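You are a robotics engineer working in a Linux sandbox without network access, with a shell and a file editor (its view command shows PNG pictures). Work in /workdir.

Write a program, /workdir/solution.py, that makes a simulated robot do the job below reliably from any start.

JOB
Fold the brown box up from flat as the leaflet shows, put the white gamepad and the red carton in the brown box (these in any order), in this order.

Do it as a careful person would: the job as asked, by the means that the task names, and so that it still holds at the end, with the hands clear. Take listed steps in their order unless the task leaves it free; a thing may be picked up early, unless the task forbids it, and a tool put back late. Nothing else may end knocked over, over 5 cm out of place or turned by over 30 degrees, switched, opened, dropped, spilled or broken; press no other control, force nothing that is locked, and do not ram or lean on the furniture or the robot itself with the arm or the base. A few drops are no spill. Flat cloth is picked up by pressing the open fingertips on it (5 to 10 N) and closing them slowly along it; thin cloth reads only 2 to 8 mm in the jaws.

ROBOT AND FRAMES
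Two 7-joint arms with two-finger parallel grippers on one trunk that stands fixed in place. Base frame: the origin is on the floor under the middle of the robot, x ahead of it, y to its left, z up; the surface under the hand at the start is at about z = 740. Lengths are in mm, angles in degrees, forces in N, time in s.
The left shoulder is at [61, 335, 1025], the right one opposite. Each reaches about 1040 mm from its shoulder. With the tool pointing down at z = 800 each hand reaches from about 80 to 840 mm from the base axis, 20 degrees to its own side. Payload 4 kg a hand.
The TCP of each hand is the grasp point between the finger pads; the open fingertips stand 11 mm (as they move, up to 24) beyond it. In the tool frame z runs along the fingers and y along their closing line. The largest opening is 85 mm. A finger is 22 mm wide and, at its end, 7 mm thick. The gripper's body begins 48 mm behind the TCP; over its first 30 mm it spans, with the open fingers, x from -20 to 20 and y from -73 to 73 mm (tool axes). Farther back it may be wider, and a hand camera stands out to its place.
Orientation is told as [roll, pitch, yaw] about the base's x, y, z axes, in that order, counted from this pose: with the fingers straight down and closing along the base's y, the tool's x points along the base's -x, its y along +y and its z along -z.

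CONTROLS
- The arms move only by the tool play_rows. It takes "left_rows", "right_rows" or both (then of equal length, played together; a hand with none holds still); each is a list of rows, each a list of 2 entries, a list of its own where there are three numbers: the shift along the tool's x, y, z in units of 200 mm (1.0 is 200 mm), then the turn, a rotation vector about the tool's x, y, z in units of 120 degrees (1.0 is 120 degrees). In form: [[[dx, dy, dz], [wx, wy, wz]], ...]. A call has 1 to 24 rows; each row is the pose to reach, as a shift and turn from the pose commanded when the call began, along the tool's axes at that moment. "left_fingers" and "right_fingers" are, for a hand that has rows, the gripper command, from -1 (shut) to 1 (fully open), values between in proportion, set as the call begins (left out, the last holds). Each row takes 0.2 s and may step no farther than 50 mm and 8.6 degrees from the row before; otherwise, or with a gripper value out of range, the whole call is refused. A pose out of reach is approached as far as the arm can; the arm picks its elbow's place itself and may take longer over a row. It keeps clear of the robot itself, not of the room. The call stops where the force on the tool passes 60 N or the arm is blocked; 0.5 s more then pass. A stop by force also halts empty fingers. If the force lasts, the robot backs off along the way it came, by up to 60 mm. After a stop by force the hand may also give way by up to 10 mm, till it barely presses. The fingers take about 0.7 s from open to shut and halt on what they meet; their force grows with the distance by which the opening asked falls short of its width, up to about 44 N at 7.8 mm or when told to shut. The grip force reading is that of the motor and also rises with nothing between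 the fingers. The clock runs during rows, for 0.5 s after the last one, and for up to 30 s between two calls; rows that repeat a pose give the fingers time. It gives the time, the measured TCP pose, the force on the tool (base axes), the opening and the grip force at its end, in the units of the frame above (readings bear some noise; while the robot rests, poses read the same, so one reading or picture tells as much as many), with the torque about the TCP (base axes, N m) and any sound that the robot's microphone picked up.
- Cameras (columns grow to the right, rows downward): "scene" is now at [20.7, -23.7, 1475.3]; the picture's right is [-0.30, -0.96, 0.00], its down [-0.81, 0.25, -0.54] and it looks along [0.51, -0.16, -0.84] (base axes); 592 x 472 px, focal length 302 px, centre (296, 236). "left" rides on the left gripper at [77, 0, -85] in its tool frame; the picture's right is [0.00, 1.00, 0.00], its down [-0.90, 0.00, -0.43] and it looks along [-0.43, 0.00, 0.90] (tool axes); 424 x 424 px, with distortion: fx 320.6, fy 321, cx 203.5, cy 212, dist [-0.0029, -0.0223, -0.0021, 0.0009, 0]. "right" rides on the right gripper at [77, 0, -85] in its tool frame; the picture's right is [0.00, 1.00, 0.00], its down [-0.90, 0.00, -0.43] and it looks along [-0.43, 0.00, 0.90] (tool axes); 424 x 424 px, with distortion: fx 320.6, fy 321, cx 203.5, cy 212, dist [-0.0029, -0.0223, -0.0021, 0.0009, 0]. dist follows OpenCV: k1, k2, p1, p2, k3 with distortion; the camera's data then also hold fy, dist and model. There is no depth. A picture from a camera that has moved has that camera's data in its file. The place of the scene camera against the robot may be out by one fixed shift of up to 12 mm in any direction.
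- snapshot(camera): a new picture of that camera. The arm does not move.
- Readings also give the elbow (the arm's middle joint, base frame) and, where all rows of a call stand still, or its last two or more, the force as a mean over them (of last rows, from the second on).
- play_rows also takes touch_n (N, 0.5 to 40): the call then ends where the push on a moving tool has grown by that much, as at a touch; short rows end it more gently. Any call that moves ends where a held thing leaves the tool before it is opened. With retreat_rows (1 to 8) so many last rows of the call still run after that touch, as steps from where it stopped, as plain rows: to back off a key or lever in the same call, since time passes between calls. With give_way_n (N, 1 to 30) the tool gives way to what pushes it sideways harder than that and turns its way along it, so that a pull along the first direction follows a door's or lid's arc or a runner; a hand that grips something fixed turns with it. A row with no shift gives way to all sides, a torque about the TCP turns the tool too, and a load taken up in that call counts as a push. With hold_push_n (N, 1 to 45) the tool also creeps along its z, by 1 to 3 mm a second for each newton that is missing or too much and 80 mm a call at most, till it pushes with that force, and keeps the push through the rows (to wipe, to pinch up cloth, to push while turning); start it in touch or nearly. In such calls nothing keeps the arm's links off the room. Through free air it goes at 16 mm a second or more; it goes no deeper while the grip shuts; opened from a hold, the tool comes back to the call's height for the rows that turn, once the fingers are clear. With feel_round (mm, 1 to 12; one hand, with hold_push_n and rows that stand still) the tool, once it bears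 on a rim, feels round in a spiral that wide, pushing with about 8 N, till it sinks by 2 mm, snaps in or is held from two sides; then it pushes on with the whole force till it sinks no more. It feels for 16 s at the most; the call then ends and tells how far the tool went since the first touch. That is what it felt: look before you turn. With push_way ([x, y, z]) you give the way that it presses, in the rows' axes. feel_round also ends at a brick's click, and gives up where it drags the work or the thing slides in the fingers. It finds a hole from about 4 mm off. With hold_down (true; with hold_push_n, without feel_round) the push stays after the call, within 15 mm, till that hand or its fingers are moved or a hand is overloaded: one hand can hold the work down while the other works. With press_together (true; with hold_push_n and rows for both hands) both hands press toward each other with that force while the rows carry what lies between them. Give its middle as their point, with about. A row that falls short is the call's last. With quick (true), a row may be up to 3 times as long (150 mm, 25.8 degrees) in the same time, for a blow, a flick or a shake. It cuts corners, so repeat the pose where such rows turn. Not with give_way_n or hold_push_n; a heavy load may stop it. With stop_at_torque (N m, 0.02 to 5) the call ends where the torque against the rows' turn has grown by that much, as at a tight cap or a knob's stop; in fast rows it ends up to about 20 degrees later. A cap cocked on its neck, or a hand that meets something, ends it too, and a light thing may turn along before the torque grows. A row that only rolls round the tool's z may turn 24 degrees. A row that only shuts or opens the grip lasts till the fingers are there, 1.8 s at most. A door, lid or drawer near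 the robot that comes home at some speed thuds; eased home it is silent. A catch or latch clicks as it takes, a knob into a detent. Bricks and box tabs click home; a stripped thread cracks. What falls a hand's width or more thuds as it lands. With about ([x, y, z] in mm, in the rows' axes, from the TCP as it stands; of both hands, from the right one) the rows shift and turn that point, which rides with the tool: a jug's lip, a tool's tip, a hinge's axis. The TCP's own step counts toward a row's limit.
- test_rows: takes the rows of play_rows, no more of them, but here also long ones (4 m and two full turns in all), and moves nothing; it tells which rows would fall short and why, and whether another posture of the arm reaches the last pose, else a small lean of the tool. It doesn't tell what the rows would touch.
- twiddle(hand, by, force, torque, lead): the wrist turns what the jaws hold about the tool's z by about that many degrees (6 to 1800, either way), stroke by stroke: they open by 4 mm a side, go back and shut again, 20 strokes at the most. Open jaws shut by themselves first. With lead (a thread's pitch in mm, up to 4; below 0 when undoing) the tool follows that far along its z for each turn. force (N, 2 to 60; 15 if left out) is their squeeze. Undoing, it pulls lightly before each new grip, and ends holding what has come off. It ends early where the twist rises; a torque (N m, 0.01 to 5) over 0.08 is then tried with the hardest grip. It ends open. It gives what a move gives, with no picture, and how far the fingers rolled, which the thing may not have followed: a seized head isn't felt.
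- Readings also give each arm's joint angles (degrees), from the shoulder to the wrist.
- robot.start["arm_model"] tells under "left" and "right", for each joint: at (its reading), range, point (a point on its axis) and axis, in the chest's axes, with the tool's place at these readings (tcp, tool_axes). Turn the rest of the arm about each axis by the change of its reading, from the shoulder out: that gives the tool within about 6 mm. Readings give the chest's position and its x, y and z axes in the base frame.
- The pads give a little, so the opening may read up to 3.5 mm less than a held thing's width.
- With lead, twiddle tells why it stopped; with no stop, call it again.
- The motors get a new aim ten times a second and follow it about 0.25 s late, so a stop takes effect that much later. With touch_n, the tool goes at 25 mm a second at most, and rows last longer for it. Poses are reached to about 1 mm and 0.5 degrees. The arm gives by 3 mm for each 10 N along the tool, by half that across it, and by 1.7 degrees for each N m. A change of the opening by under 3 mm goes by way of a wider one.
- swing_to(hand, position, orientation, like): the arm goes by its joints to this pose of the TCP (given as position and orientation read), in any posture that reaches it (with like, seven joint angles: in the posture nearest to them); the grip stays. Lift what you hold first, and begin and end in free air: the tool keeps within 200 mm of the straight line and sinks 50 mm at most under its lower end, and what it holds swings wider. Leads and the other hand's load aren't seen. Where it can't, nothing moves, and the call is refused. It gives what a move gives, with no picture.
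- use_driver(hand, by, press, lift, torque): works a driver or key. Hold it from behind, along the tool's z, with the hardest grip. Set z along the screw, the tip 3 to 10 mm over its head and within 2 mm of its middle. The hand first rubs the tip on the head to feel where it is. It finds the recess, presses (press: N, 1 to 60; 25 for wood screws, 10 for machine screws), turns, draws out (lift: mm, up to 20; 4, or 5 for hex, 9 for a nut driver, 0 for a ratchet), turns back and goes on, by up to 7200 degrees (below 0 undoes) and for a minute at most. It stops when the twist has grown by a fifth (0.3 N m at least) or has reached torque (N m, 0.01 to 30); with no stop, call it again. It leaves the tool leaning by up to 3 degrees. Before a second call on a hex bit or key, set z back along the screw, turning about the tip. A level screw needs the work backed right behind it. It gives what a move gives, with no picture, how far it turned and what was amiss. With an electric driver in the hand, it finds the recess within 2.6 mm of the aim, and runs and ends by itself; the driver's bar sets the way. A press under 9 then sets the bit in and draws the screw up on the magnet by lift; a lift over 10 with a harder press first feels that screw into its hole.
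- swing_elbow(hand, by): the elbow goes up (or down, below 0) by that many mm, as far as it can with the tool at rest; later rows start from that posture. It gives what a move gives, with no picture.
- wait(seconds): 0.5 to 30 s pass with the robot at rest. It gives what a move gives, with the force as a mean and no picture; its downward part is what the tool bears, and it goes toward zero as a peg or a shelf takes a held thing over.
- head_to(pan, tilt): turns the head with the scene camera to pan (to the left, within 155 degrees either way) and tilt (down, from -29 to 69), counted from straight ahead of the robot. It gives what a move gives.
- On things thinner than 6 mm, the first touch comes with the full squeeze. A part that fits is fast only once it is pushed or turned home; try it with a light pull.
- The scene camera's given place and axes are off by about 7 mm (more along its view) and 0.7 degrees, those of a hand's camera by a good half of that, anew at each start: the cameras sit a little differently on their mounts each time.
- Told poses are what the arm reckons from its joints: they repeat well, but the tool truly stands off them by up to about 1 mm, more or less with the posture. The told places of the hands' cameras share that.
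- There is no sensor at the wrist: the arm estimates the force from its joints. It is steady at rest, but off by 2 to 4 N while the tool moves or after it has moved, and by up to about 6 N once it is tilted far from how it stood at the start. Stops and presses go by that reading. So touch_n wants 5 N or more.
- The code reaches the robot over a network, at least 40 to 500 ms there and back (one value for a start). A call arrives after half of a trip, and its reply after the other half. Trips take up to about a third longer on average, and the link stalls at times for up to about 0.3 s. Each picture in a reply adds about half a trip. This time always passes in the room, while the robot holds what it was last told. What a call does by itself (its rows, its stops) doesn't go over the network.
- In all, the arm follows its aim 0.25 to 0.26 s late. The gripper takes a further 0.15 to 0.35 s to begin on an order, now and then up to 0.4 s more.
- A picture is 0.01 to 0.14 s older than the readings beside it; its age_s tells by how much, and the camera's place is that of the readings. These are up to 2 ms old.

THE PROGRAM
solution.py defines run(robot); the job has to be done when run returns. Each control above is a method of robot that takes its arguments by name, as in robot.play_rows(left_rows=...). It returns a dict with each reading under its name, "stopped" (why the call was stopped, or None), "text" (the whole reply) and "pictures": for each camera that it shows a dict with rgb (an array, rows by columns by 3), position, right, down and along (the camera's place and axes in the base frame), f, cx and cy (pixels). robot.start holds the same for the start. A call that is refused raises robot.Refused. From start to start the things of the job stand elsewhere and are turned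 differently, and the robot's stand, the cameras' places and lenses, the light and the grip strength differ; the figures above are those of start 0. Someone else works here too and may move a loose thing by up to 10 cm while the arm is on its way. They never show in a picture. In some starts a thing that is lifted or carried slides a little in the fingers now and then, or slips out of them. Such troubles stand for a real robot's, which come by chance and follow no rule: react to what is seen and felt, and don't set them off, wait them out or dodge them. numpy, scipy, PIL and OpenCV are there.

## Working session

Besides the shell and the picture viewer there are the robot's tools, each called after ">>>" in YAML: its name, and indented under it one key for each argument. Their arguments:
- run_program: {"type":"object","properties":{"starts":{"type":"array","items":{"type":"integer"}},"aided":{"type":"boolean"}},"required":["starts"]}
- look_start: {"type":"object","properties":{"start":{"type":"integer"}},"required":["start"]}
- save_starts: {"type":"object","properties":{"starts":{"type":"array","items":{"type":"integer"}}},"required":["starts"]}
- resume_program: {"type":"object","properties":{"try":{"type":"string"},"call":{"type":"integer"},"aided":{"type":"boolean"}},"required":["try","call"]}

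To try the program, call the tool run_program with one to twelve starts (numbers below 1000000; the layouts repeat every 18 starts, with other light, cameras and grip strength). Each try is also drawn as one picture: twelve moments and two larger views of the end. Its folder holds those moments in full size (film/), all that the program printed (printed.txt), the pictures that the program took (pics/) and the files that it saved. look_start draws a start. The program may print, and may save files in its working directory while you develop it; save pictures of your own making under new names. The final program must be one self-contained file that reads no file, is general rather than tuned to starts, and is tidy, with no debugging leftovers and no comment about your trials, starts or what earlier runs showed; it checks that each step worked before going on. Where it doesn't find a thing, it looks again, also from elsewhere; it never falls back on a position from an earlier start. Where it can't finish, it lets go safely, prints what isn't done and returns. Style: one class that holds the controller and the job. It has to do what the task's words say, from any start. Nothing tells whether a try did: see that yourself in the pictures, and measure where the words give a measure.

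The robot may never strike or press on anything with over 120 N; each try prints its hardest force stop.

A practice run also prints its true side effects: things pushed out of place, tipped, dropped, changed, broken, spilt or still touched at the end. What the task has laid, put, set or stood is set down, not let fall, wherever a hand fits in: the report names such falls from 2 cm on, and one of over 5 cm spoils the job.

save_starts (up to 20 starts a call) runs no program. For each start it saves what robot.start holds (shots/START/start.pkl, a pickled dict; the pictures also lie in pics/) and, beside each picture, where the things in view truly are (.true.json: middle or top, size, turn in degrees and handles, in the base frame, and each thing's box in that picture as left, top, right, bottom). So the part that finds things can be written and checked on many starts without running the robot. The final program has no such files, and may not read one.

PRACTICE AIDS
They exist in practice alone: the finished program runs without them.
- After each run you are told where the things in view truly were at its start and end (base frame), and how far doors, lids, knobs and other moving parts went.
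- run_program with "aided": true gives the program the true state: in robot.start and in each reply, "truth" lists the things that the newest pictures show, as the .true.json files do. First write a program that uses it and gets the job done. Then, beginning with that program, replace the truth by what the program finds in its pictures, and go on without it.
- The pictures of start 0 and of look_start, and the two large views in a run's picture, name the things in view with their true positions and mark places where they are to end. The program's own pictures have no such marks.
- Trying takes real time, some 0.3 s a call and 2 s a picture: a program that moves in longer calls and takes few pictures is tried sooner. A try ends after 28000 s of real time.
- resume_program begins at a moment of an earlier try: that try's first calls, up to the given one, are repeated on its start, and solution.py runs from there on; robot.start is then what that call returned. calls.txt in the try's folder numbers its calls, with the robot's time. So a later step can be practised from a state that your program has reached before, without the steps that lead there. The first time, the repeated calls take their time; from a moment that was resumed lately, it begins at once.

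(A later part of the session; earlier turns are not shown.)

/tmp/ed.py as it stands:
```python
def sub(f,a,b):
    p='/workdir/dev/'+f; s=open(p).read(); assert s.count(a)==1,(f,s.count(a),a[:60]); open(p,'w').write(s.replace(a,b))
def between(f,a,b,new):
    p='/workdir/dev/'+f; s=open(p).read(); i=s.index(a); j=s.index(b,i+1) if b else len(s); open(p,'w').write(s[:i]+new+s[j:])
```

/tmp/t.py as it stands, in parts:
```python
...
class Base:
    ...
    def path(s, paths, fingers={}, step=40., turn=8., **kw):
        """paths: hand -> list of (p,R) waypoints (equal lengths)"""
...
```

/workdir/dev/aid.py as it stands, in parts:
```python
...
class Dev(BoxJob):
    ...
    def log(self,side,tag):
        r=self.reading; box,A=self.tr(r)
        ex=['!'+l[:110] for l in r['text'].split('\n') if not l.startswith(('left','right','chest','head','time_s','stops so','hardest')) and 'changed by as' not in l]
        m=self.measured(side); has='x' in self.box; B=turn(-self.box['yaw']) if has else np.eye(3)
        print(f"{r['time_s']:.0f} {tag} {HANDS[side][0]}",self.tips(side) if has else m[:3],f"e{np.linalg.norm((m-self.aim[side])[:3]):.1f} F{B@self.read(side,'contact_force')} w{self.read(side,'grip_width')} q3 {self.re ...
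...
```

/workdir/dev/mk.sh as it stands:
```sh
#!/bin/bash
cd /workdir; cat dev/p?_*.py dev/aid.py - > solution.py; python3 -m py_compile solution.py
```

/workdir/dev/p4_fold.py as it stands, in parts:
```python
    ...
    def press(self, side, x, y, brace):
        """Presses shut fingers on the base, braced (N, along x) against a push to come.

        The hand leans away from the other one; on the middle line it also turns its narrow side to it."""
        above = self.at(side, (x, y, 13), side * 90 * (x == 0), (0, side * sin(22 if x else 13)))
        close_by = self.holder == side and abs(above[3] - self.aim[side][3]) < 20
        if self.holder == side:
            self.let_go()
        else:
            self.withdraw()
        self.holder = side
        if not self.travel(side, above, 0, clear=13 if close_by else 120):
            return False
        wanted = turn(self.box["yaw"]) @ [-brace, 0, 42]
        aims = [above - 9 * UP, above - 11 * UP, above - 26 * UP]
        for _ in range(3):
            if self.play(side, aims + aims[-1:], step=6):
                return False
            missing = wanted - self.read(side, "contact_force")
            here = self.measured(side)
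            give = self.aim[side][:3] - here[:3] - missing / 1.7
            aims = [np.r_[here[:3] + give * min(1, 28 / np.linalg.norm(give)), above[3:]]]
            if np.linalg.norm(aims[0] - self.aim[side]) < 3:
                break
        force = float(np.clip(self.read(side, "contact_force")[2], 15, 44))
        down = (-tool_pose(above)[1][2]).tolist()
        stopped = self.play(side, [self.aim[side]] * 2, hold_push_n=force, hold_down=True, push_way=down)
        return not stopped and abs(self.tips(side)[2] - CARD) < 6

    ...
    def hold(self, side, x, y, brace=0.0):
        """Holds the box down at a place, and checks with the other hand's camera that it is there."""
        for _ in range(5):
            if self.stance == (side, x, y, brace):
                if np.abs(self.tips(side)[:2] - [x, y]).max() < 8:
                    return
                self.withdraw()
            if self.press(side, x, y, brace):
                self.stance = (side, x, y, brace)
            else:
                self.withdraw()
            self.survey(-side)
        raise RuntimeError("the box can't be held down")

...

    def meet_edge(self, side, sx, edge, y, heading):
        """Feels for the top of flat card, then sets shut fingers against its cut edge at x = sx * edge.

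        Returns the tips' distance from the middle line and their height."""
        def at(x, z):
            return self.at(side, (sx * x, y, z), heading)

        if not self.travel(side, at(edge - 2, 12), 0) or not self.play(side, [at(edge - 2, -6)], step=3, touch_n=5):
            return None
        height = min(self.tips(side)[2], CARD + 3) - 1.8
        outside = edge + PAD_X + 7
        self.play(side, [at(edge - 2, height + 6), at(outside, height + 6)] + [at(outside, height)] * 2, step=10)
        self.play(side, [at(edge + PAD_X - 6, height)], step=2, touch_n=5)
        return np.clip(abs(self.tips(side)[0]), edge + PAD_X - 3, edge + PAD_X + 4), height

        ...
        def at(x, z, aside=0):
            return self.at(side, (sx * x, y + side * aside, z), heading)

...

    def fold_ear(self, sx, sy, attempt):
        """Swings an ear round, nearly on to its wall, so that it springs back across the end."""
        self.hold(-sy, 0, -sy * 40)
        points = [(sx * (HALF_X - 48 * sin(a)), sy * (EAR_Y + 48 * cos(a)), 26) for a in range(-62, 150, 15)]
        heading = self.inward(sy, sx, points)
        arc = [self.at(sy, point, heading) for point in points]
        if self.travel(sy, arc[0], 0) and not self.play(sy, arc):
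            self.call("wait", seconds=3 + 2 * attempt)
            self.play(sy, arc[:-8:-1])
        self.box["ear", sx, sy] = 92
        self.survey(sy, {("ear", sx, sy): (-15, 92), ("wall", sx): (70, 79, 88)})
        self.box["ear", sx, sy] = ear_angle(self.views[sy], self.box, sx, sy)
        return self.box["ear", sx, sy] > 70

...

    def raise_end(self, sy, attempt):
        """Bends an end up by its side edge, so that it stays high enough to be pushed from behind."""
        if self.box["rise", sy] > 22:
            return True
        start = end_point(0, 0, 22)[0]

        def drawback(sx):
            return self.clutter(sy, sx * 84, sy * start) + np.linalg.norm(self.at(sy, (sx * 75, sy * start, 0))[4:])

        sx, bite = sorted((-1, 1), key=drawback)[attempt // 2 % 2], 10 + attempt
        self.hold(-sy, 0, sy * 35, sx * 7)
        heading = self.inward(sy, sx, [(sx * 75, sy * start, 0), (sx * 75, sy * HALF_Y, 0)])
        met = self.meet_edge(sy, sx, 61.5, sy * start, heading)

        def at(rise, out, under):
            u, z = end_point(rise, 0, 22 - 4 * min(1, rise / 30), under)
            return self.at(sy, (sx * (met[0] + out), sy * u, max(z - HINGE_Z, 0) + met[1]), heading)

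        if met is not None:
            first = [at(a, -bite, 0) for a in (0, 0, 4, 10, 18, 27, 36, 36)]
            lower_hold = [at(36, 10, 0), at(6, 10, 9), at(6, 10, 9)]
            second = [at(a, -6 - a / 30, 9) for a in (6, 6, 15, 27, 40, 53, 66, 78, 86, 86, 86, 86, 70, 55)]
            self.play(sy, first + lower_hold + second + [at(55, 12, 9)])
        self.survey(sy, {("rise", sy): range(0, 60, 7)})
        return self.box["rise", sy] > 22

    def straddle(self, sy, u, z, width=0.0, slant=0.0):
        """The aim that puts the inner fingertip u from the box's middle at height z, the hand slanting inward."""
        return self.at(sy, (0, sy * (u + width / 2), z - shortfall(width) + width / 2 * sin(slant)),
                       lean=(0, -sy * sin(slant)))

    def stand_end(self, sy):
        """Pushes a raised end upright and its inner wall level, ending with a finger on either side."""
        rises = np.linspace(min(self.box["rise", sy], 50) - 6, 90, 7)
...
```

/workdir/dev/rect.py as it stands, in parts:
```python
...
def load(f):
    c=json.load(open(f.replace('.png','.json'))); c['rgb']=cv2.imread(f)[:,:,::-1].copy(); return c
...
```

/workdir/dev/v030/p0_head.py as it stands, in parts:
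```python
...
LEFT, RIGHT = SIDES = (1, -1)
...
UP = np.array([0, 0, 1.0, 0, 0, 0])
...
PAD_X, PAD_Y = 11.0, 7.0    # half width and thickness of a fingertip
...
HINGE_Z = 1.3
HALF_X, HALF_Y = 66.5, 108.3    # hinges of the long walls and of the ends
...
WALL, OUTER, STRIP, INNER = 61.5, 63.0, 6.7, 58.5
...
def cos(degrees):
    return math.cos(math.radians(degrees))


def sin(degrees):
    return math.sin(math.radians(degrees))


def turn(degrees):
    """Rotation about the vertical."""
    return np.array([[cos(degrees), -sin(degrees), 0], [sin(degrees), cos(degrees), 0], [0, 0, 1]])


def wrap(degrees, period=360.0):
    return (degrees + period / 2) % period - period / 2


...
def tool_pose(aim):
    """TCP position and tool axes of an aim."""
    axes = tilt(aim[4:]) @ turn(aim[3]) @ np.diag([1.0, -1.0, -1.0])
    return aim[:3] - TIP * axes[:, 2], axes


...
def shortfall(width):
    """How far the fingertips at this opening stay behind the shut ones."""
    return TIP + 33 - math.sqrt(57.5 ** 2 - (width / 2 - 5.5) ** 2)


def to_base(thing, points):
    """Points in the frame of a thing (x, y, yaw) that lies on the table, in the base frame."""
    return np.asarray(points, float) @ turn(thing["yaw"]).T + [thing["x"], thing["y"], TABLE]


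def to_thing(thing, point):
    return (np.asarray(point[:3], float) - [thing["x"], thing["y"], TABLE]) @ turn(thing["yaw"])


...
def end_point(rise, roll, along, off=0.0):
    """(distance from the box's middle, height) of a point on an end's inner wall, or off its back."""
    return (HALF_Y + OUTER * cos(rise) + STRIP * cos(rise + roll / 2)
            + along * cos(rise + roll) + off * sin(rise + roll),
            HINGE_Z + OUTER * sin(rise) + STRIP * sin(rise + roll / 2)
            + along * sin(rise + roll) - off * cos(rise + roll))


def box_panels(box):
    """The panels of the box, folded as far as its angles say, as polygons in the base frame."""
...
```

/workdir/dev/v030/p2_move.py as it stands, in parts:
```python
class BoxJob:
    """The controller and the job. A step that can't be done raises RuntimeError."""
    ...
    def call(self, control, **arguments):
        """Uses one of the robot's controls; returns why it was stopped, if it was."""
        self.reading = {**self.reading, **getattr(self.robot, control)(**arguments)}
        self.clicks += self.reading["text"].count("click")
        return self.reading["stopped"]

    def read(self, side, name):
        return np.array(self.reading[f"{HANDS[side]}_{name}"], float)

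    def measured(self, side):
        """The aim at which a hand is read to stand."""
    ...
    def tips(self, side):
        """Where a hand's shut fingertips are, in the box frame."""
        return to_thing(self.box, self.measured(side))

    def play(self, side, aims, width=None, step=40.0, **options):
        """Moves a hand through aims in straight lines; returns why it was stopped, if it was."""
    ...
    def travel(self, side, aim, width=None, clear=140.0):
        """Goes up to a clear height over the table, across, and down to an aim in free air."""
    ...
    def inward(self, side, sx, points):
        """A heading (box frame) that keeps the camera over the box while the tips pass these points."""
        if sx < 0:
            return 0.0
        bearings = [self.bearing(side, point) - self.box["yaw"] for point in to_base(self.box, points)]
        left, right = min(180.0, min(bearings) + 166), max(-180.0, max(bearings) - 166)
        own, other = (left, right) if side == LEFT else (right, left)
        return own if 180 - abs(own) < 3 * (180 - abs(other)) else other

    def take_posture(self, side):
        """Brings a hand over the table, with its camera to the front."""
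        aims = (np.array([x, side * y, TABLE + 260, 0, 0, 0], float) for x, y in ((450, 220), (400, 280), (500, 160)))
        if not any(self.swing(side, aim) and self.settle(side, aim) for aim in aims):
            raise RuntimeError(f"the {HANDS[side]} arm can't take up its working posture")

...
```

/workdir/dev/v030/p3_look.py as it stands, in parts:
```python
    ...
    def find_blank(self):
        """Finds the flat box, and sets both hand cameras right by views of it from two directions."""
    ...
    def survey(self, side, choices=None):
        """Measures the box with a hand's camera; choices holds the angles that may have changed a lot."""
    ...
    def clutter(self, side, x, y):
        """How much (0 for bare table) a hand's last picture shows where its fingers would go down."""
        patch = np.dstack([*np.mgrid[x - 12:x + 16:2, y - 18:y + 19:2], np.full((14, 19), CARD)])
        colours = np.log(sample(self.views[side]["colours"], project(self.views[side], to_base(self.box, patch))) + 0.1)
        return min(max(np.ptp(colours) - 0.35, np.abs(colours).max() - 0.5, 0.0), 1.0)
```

```bash
cd /workdir; cat > dev/x1.py <<'EOF'
def run(robot):
    out=sys.stdout; sys.stdout=open('log.txt','w',buffering=1)
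    e=Dev(robot)
    try:
        for side in SIDES: e.take_posture(side)
        e.find_blank()
        side,sx,y=RIGHT,-1,-30
        e.hold(-side,35,y-side*50,-5)
        print('--- plain')
        met=e.meet_edge(side,sx,HALF_X+WALL,y,0)
        for a in (0,2,4,7,10,14,19,25):
            r=WALL-9
            e.play(side,[e.at(side,(sx*(met[0]-WALL+r*cos(a)),y,met[1]+r*sin(a)))]*3)
        e.play(side,[e.at(side,(sx*150,y,25))])
        print('--- force')
        met=e.meet_edge(side,sx,HALF_X+WALL,y,0)
        way=(tool_pose(e.aim[side])[1].T@turn(e.box['yaw'])@[-sx,0,0]).tolist()
        for dz in (0,3,3,4,5,5,6,6):
            e.play(side,[e.aim[side]+dz*UP]*3,hold_push_n=14,push_way=way)
        e.play(side,[e.aim[side]+np.r_[turn(e.box['yaw'])@[sx*50,0,0],0,0,0]]*3); e.aim[side]=e.measured(side)
        print('--- sweep')
        e.play(side,[e.at(side,(sx*150,y,25)),e.at(side,(sx*150,y,2))])
        for a in (8,16,24,32,42,56,70,85,100):
            e.play(side,[e.at(side,(sx*(HALF_X+PAD_X+52*cos(a)-3),y,max(2,52*sin(a)-8)))]*3)
    except Exception as x:
        traceback.print_exc(file=sys.stdout)
    sys.stdout=out
EOF
dev/mk.sh < dev/x1.py; cat > dev/sh.sh <<'EOF'
#!/bin/bash
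# short view of an experiment's log
cd /workdir; for d in runs/$1*; do echo "== $d"; awk '/^---/{f=1} f' $d/log.txt | grep -v "travel\|swing\|LOOK\|let_go" | sed 's/ q3.*el-\?[0-9]*//; s/ w0.0//; s/  */ /g; s/\[ /[/g; s/ [LR]\[-\?[01] -\?[01]\]//g; s/\[-\?[01] -\?[01]|/[/g' | cut -c1-150; done
EOF
chmod +x dev/sh.sh
```

```text
(no output)
```

>>> run_program:
  starts: [45]
  aided: true

```text
start 45: the program ran to its end; ended at 124 s after 59 calls; force stops 1, the hardest at 60 N; side effects: return box is still touched; picture: runs/032_start45/film.png
truly, at the start (base frame, mm): brown box middle [637.0, -93.0, 741.0], turned 108.0 degrees; white gamepad middle [572.0, -384.0, 752.0], turned -7.0 degrees; brown box inside top [633.0, -94.0, 743.0], turned 108.0 degrees; red carton middle [711.0, -428.0, 755.0], turned -27.0 degrees; brown box right back ear middle [504.0, 6.0, 741.0], turned to 0.0 degrees (shut 90.0, open 0.0); brown box left back ear middle [585.0, -251.0, 741.0], turned to 0.0 degrees (shut 90.0, open 0.0); brown box right inner wall middle [574.0, 106.0, 741.0], turned to 0.0 degrees (shut 90.0, open 0.0); brown box right wall top middle [585.0, 74.0, 741.0], turned to 0.0 degrees (shut 90.0, open 0.0); brown box right outer wall middle [595.0, 40.0, 741.0], turned to 0.0 degrees (shut 90.0, open 0.0); brown box back wall middle [544.0, -123.0, 741.0], turned to 0.0 degrees (shut 90.0, open 0.0); red tube cap middle [505.0, 241.0, 750.0], turned 90.0 degrees; brown box left inner wall middle [700.0, -293.0, 741.0], turned to 0.0 degrees (shut 90.0, open 0.0); brown box left wall top middle [690.0, -260.0, 741.0], turned to 0.0 degrees (shut 90.0, open 0.0); brown box left outer wall middle [679.0, -227.0, 741.0],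 turned to 0.0 degrees (shut 90.0, open 0.0); swab tube middle [505.0, 304.0, 780.0], turned -90.0 degrees; brown box right front ear middle [689.0, 64.0, 741.0], turned to 0.0 degrees (shut 90.0, open 0.0)
truly, at the end (base frame, mm): brown box middle [650.0, -92.0, 741.0], turned 111.0 degrees; white gamepad middle [572.0, -384.0, 752.0], turned -7.0 degrees; brown box inside top [647.0, -93.0, 743.0], turned 111.0 degrees; red carton middle [711.0, -428.0, 755.0], turned -27.0 degrees; brown box back wall middle [559.0, -127.0, 743.0], turned to 1.9 degrees (shut 90.0, open 0.0); brown box front wall middle [742.0, -57.0, 742.0], turned to 0.4 degrees (shut 90.0, open 0.0); brown box right outer wall middle [601.0, 39.0, 742.0], turned to 0.3 degrees (shut 90.0, open 0.0); brown box left back ear middle [608.0, -252.0, 743.0], turned to 0.1 degrees (shut 90.0, open 0.0); brown box right front ear middle [693.0, 68.0, 742.0], turned to 0.0 degrees (shut 90.0, open 0.0); brown box left outer wall middle [700.0, -223.0, 742.0], turned to 0.1 degrees (shut 90.0, open 0.0); brown box right wall top middle [588.0, 71.0, 742.0], turned to -0.1 degrees (shut 90.0, open 0.0); brown box right back ear middle [512.0, 0.0, 743.0], turned to 0.1 degrees (shut 90.0, open 0.0); brown box left front ear middle [789.0, -184.0, 742.0], turned to 0.2 degrees (shut 90.0, open 0.0); brown box left wall top middle [713.0, -255.0, 742.0], turned to -0.1 degrees (shut 90.0, open 0.0); brown box right inner wall middle [576.0, 104.0, 742.0], turned to -0.1 degrees (shut 90.0, open 0.0); brown box left inner wall middle [725.0, -287.0, 742.0], turned to -0.1 degrees (shut 90.0, open 0.0)
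truly, parts that move: brown box right back ear turns from 90 (shut) to 0 (open) degrees: 0 at the start, 0 to 0.1 on the way, 0.1 at the end; brown box left back ear turns from 90 (shut) to 0 (open) degrees: 0 at the start, 0 to 0.1 on the way, 0.1 at the end; brown box right inner wall turns from 90 (shut) to 0 (open) degrees: 0 at the start, -0.1 to 0 on the way, -0.1 at the end; brown box right wall top turns from 90 (shut) to 0 (open) degrees: 0 at the start, -0.1 to 0 on the way, -0.1 at the end; brown box right outer wall turns from 90 (shut) to 0 (open) degrees: 0 at the start, 0 to 0.8 on the way, 0.3 at the end; brown box back wall turns from 90 (shut) to 0 (open) degrees: 0 at the start, 0 to 14.6 on the way, 1.9 at the end; brown box left inner wall turns from 90 (shut) to 0 (open) degrees: 0 at the start, -0.1 to 0 on the way, -0.1 at the end; brown box left wall top turns from 90 (shut) to 0 (open) degrees: 0 at the start, -0.1 to 0 on the way, -0.1 at the end
```

```bash
cd /workdir; dev/sh.sh 032
```

```text
== runs/032_start45
--- plain
66 meet_edge r [-125.7 -30.3 2.7] e0.0 F[-1.5 1.2 2. ] F0 N0 [1.1 3.2 -1. ]
68 meet_edge r [-146.6 -30.1 0.4] e0.8 F[-2.5 0.8 0.9] F0 N0 [0.8 2.3 -1. ]
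70 meet_edge r [-139.4 -29.7 1.1] e0.0 F[-1.2 2.9 0. ] F0 N0 [0.8 2.3 -1. ]
72 run r [-135.4 -31.8 0.4] e5.3 F[-9.1 0.9 3.6] F0 N0 L[1 0 0] [4.9 2. 0. ]
74 run r [-135.3 -31.8 0.5] e5.7 F[-8.1 0.9 0.1] F0 N0 L[1 0 0] [4.9 2. 0. ]
75 run r [-135.3 -31.9 1.7] e6.1 F[-7.6 1.1 -1.2] F0 N1 L[1 0 0] [4.9 2. 0. ]
77 run r [-135.3 -31.9 4.6] e6.2 F[-7.3 2.1 -0.9] F0 N4 L[1 0 0] [4.9 2. 0. ]
78 run r [-134.9 -31.7 6.5] e6.6 F[-8.6 1.9 -1.8] F0 N5 L[1 0 0] [4.9 2. 0. ]
80 run r [-134.2 -31.9 10.5] e6.5 F[-8.9 -0.1 -1.7] F0 N9 L[1 0 0] [4.9 2. 0. ]
82 run r [-133.3 -31.4 14.6] e6.8 F[-10. 0.4 -2.5] F0 N12 L[1 0 0] [4.9 2. 0. ]
83 run r [-124.9 -30.4 22.4] e1.0 F[0.7 1.6 1.1] F0 N0 L[1 0 0] [4.9 2. 0. ]
84 run r [-149.3 -30.2 24.7] e0.8 F[-0.7 1.4 -0.7] F0 N0 L[1 0 0] [4.9 2. 0. ]
--- force
89 meet_edge r [-125.9 -30.3 2.5] e0.0 F[0.3 0.3 -1. ] F0 N0 L[1 0 0] [4.9 2. 0. ]
91 meet_edge r [-145.8 -30. 0.8] e0.2 F[-2.6 1.4 -0.7] F0 N0 L[1 0 0] [4.9 2. 0. ]
94 meet_edge r [-135.1 -29.8 0.3] e2.1 F[-3.7 1.6 -0.4] F0 N0 L[1 0 0] [4.9 2. 0. ]
95 run r [-134.8 -30.1 0.4] e1.9 F[-13.1 2.1 4.3] F0 N0 L[1 0 0] [4.9 2. 0. ]
97 run r [-133.6 -31.2 0.4] e3.5 F[-12.1 2.5 0.6] F0 N0 L[1 0 0] [5.9 1.7 1. ]
98 run r [-132. -31.6 3.6] e3.6 F[-12.8 -0.9 -0.6] F0 N3 L[1 0 0] [8.1 2. 1. ]
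100 run r [-131.3 -32.2 7. ] e4.6 F[-12.3 -0.6 -1.8] F0 N6 L[1 0 0] [8.1 2. 1. ]
102 run r [-130. -32.5 11.4] e5.8 F[-13.5 -0.1 -1. ] F0 N10 L[1 0 0] [8.1 2. 1. ]
103 run r [-128.7 -32.4 16.2] e6.7 F[-12.7 -0.3 -3.3] F0 N15 L[1 0 0] [8.1 2. 2. ]
105 run r [-115.6 -29.8 26.4] e17.4 F[1. 2. 0.1] F0 N2 L[1 0 0] [9. 1.7 2. ]
106 run r [-98. -29.9 31.8] e35.1 F[0. 2. -1.1] F0 N2 L[1 0 0] [9. 1.7 2. ]
108 run r [-147.9 -30.4 32.8] e35.1 F[1.1 1.2 -2. ] F0 N2 L[1 0 0] [8.1 2. 2. ]
--- sweep
109 run r [-149.6 -29.7 1.3] e0.8 F[-0.5 2.3 2.1] F0 N2 L[1 0 0] [8.1 2. 2. ]
111 run r [-130.6 -29.6 0.6] e4.8 F[-7.4 0.8 0. ] F0 N0 L[1 0 0] [9. 1.7 2. ]
112 run r [-130.5 -29.6 4.2] e6.4 F[-6.8 3.4 -0.8] F0 N3 L[1 0 0] [9. 1.7 2. ]
114 run r [-129.7 -29.7 10.1] e8.2 F[-7.8 1.8 -1.1] F0 N8 L[1 0 0] [9. 1.7 2. ]
116 run r [-128. -30.6 15.1] e10.4 F[-12.1 -0.1 -2.4] F0 N13 L[1 0 0] [10. 1.4 2. ]
117 run r [-124.9 -32.1 19.5] e0.0 F[0.6 1.6 1. ] F0 N2 [12.2 1.7 3. ] !stopped in row 3 (left hand): the force on the tool passed its limit at 60 N (
119 run r [-104.2 -28.9 34.9] e1.3 F[0.3 3.1 -0.2] F0 N2 [13.1 1.4 3. ]
121 run r [-92.9 -30. 40.4] e0.8 F[-0.1 3.9 -1.2] F0 N2 [12.2 1.7 3. ]
122 run r [-79.3 -30.1 43.7] e0.3 F[0.8 1.2 0.1] F0 N2 [12.2 1.7 3. ]
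124 run r [-66.4 -30. 43. ] e0.9 F[-0.1 1.4 0.8] F0 N2 [12.2 1.7 3. ]
```

```bash
cd /workdir; cat > /tmp/c.py <<'EOF'
import json,glob,numpy as np,sys
sys.path.insert(0,'/workdir'); import solution as S
import matplotlib
EOF
cat > /tmp/c.py <<'EOF'
import json,glob,numpy as np,sys,cv2
sys.path.insert(0,'/workdir'); import solution as S
tiles=[]
for n in range(18):
    T={}
    for f in glob.glob(f'/workdir/shots/{n}/pics/*.true.json'):
        d=json.load(open(f)); T.update({t['name']:t for t in (d if isinstance(d,list) else d['things'])})
    b=T['brown box']; box=dict(x=b['centre'][0],y=b['centre'][1],yaw=b['yaw']%180-90)
    im=np.full((220,330,3),255,np.uint8); px=lambda P:np.int32([[165-p[1]*.45,110-p[0]*.45] for p in P])
    flat={(p,s):0. for p in('wall','rise','roll') for s in S.SIDES}; flat.update({('ear',a,c):0. for a,c in S.CORNERS})
    for p in S.box_panels({**flat,'x':0,'y':0,'yaw':0}): cv2.fillPoly(im,[px(p)],(90,135,170))
    o=[]
    for k,t in T.items():
        if 'brown' in k: continue
        th=dict(x=t['centre'][0],y=t['centre'][1],yaw=t['yaw']); l,w=t['size'][:2]
        P=np.array([S.to_thing(box,S.to_base(th,(a*l/2,c*w/2,0))) for a,c in S.CORNERS]); cv2.polylines(im,[px(P)],True,(0,0,200) if t['size'][2]>40 else (0,120,0))
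        E=np.vstack([P[i]+(P[i-1]-P[i])*np.linspace(0,1,60)[:,None] for i in range(4)])
        for sy in(1,-1):
            m=(abs(E[:,0])<40)&(sy*E[:,1]>0)
            if m.any() and abs(E[m,1]).min()<310: o.append((k,sy,round(abs(E[m,1]).min()),t['size'][2]))
    print(n,o); cv2.putText(im,str(n),(150,115),0,.6,(0,0,0)); cv2.rectangle(im,(0,0),(329,219),(0,0,0)); tiles.append(im)
cv2.imwrite('/workdir/pics/m.png',np.vstack([np.hstack(tiles[i:i+3]) for i in range(0,18,3)]))
import pickle
print(pickle.load(open('/workdir/shots/0/start.pkl','rb'))['arm_model']['left']['range'])
p=pickle.load(open('/workdir/runs/031_start60/look_03.pkl','rb'))['pic']['rgb']
q=[pickle.load(open(f'/workdir/runs/031_start57/look_0{k}.pkl','rb'))['pic']['rgb'] for k in (2,3)]
cv2.imwrite('/workdir/pics/n.png',np.hstack([p]+q)[...,::-1])
EOF
python3 /tmp/c.py
```

```text
0 [('white gamepad', -1, 260, 24.0)]
1 []
2 []
3 []
4 []
5 []
6 [('white gamepad', -1, 269, 24.0)]
7 []
8 [('white gamepad', -1, 295, 24.0)]
9 [('red carton', -1, 310, 31.0)]
10 [('white gamepad', -1, 240, 24.0)]
11 [('black tray', 1, 286, 28.0)]
12 []
13 []
14 []
15 []
16 [('white gamepad', -1, 247, 24.0)]
17 [('white gamepad', -1, 297, 24.0)]
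[[-175.0, 175.0], [-126.0, 126.0], [-175.0, 175.0], [2.0, 145.0], [-175.0, 175.0], [-117.0, 117.0], [-175.0, 175.0]]
```

View /workdir/pics/m.png

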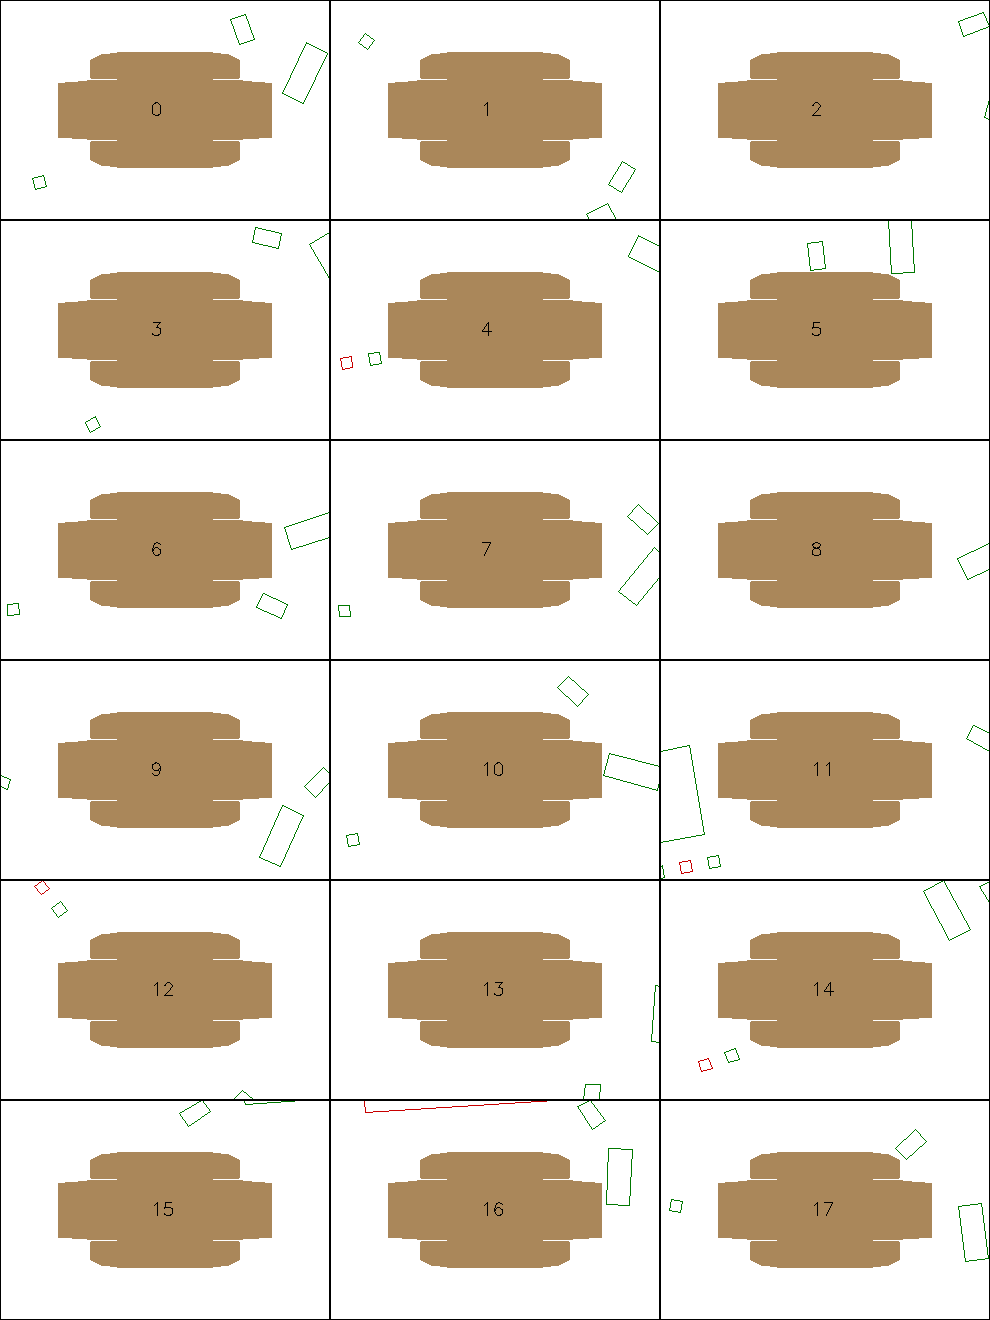

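View /workdir/pics/n.png

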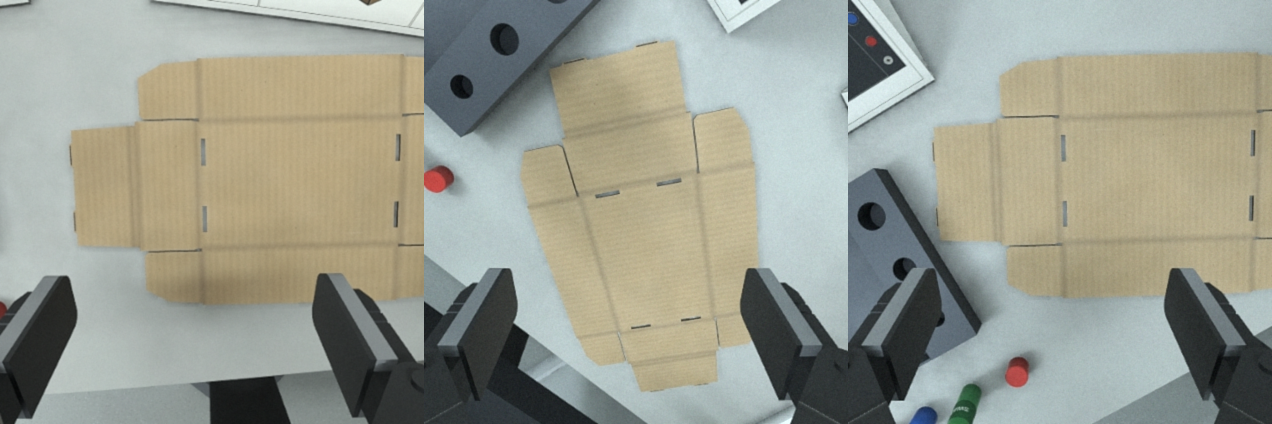

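```bash
cd /workdir; cat > /tmp/e2.py <<'EOF'
exec(open('/workdir/dev/ed.py').read())
F='p4_fold.py'
sub(F,'[-brace, 0, 42]','[-brace, 0, 38]')
sub(F,'''            aims = [np.r_[here[:3] + give * min(1, 28 / np.linalg.norm(give)), above[3:]]]
''','''            give[2] = max(give[2], -math.sqrt(max(28 ** 2 - give[:2] @ give[:2], 0)))       # more counts as blocked
            aims = [np.r_[here[:3] + give, above[3:]]]
''')
sub(F,'''[2], 15, 44))''','''[2], 15, 40))''')
sub(F,'''                if np.abs(self.tips(side)[:2] - [x, y]).max() < 8:
''','''                if np.abs(self.tips(side)[:2] - [x, y]).max() < 8 and self.read(side, "contact_force")[2] > 14:
''')
between(F,'    def meet_edge(','    def fold_ear(','''    def meet_edge(self, side, at, width):
        """Feels for the table beside flat card, then for the card's cut edge.

        at(out, z) is the aim that far outside the edge as it was seen; returns out and z as they are felt."""
        if not self.travel(side, at(7, 12), width) or not self.play(side, [at(7, -8)], step=3, touch_n=5):
            return None
        height = self.measured(side)[2] - at(7, 0)[2]
        if height > 5:
            return None
        self.play(side, [at(7, height + 1), at(-6, height + 0.5)], step=2, touch_n=5)
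        return np.clip((self.measured(side) - at(0, 0))[:2] @ (at(1, 0) - at(0, 0))[:2], -3, 4), height

    def lift_wall(self, sx, side, y, heading, bite):
        """Lifts a long wall by friction on its edge, until it leans on the fingers.

        A fingertip soon slips off the thin edge. So the first finger lifts it only a little, while the second
        one stays down; then the hand swivels, and the second finger takes the edge over, higher on its flank."""
        width, half, drop = 30, 22, 9
        lean = self.at(side, (sx * 150, y, 0), lean=(0, -side * 0.05))[4:] @ turn(self.box["yaw"])[:2, :2]

        def at(out, z, swivel=7, lower=-1.5):
            x = HALF_X + WALL + out + PAD_X + half * sin(abs(swivel))
            return self.at(side, (sx * x, y, z - lower / 2 - shortfall(width)), heading - side * sx * swivel,
                           (1.5 * lean[0], side * lower / half / 2))

        met = self.meet_edge(side, at, width)
        if met is None:
            return False
        out, height = met

        def arc(angle, swivel, lower):
            return at(out - bite - WALL * (1 - cos(angle)), height + WALL * sin(angle), swivel, lower)

        path = [at(out - bite * part, height - 1) for part in (0, 0.25, 0.5, 0.75, 1)]
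        path += [arc(3, 7, 0), arc(7, 7, 5), arc(10, 7, drop), arc(10, 0, drop), arc(10, -7, drop), arc(10, -7, drop)]
        return not self.play(side, path + [arc(angle, -7, drop) for angle in (17, 26, 36, 48, 60)])

    def bend_wall(self, sx, side, y, bite):
        """Raises a long wall and holds it far over, so that it springs back upright."""
        heading = self.inward(side, sx, [(sx * 150, y, 0), (sx * 20, y + side * 40, 0)])

        def at(x, z, aside=0):
            return self.at(side, (sx * x, y + side * aside, z), heading)

        sweep = [at(HALF_X + PAD_X + 53 * cos(a), 57 * sin(a) - 12, a * a / 200) for a in (16, 28, 42, 56, 70)]
        sweep += [at(HALF_X + PAD_X + 48 * cos(a) + HINGE_Z * sin(a), HINGE_Z + 48 * sin(a) - HINGE_Z * cos(a), 40)
                  for a in (85, 100, 115, 130, 145, 157)]
        flat = self.box["wall", sx] < 20
        ready = self.lift_wall(sx, side, y, heading, bite) if flat else self.travel(side, at(146, 5), 0)
        if ready and not self.play(side, sweep[4 * flat:], 0, step=15):
            self.call("wait", seconds=10)
            self.play(side, sweep[:2:-1], step=20)

    def fold_wall(self, sx, attempt):
        def drawback(site):
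            side, y = site
            stretch = np.linalg.norm(to_base(self.box, (sx * 140, y, 0))[:2] - self.shoulder[side][:2])
            askew = wrap(self.inward(side, sx, [(sx * 150, y, 0), (sx * 20, y + side * 40, 0)]), 180)
            return (3 * max(self.clutter(side, sx * 148, y + aside) for aside in (-8, 8)) + abs(askew) / 4
                    + abs(stretch - 450) / 400 + abs(side * y - 25) / 200)

        sites = sorted(((side, side * y) for side in SIDES for y in (-25, 0, 25, 50)), key=drawback)
        side, y = sites[attempt // 3]
        self.hold(-side, -sx * 35, y - side * 47, sx * 6)
        self.bend_wall(sx, side, y, 8 + attempt)
        self.box.update({("wall", sx): 88, ("ear", sx, LEFT): -15, ("ear", sx, RIGHT): -15})
        self.survey(side, {("wall", sx): (0, 30, 55, 65, 75, 82, 88, 96), ("ear", sx, side): (0, -15)})
        return self.box["wall", sx] > 76

''')
between(F,'    def raise_end(','    def straddle(','''    def raise_end(self, sy, attempt):
        """Bends an end up by friction on its side edge, so that it stays high enough to be pushed from behind.

        The box turns away under the push, so the fingers press on farther all the time."""
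        if self.box["rise", sy] > 22:
            return True
        start = end_point(0, 0, 22)[0]

        def drawback(sx):
            return self.clutter(sy, sx * 84, sy * start) + np.linalg.norm(self.at(sy, (sx * 75, sy * start, 0))[4:])

        sx = sorted((-1, 1), key=drawback)[attempt // 3]
        self.hold(-sy, 0, sy * 35, sx * 7)
        heading = self.inward(sy, sx, [(sx * 75, sy * start, 0), (sx * 75, sy * HALF_Y, 0)])

        def at(out, height, rise=0, under=0):
            u, z = end_point(rise, 0, 22 - 4 * min(1, rise / 30), under)
            return self.at(sy, (sx * (61.5 + PAD_X + out - under * sin(under)), sy * u, max(z - HINGE_Z, 0) + height),
                           heading, (sx * sin(under), 0))

        met = self.meet_edge(sy, at, 0)
        if met is not None:
            (out, height), bite = met, 7 + attempt % 3
            first = [at(out - bite * part, height - 1) for part in (0, 0.25, 0.5, 0.75, 1)]
            first += [at(out - bite - a / 18, height, a) for a in (4, 10, 18, 27, 36, 36)]
            second = [at(out + 10, height, 36), at(out + 10, height + 2, 6, 9)]
            second += [at(out - (bite + 2) * part, height + 2, 6, 9) for part in (-0.3, 0.1, 0.4, 0.7, 1)]
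            second += [at(out - bite - 2 - a / 30, height, a, 9) for a in (15, 27, 40, 53, 66, 78, 86, 86, 86, 86)]
            self.play(sy, first + second + [at(out - bite, height, 70, 9), at(out + 12, height, 55, 9)])
        self.survey(sy, {("rise", sy): range(0, 60, 7)})
        return self.box["rise", sy] > 22

''')
sub('p2_move.py','min(bearings) + 166), max(-180.0, max(bearings) - 166)','min(bearings) + 165), max(-180.0, max(bearings) - 165)')
EOF
python3 /tmp/e2.py; dev/mk.sh < dev/run_fold.py; python3 dev/mock.py 9 4 5 13 12
cat > dev/x2.py <<'EOF'
class Dev2(Dev):
    def play(self,side,aims,*a,**k):
        by=traceback.extract_stack(limit=2)[0].name
        if by=='bend_wall':
            BoxJob.play(self,side,aims[:2],*a,**k); self.log(side,by); BoxJob.play(self,side,[aims[0]]); return 'x'
        if by=='lift_wall' :
            for part in (aims[:5],aims[5:8],aims[8:11],aims[11:13],aims[13:]):
                r=BoxJob.play(self,side,part); self.log(side,by)
                if r: break
            return r
        if by=='raise_end' :
            for part in (aims[:5],aims[5:11],aims[11:18],aims[18:26],aims[26:]):
                r=BoxJob.play(self,side,part); self.log(side,by)
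                if r: break
            return r
        r=BoxJob.play(self,side,aims,*a,**k)
        if k.get('hold_down') or k.get('step')==2 or r and not k.get('touch_n'): self.log(side,by)
        return r
def run(robot):
    out=sys.stdout; sys.stdout=open('log.txt','w',buffering=1)
    e=Dev2(robot)
    try:
        for side in SIDES: e.take_posture(side)
        e.find_blank()
        print('---')
        for sy in SIDES: e.raise_end(sy,0)
        for sx in (-1,1): e.fold_wall(sx,0)
    except Exception as x:
        traceback.print_exc(file=sys.stdout)
    sys.stdout=out
EOF
dev/mk.sh < dev/x2.py
```

```text
9 True {'white gamepad': [1.0, 24.0], 'red carton': [1.0, -68.0]} 563 217 -355 Done: the box is folded up and both things lie in it.
4 True {'white gamepad': [0.0, 25.0], 'red carton': [0.0, -67.0]} 569 219 -336 Done: the box is folded up and both things lie in it.
5 True {'white gamepad': [-0.0, 23.0], 'red carton': [0.0, -69.0]} 561 217 -386 Done: the box is folded up and both things lie in it.
13 True {'white gamepad': [0.0, 23.0], 'red carton': [0.0, -71.0]} 551 212 -324 Done: the box is folded up and both things lie in it.
12 True {'white gamepad': [-0.0, 24.0], 'red carton': [-0.0, -69.0]} 564 217 -351 Done: the box is folded up and both things lie in it.
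```

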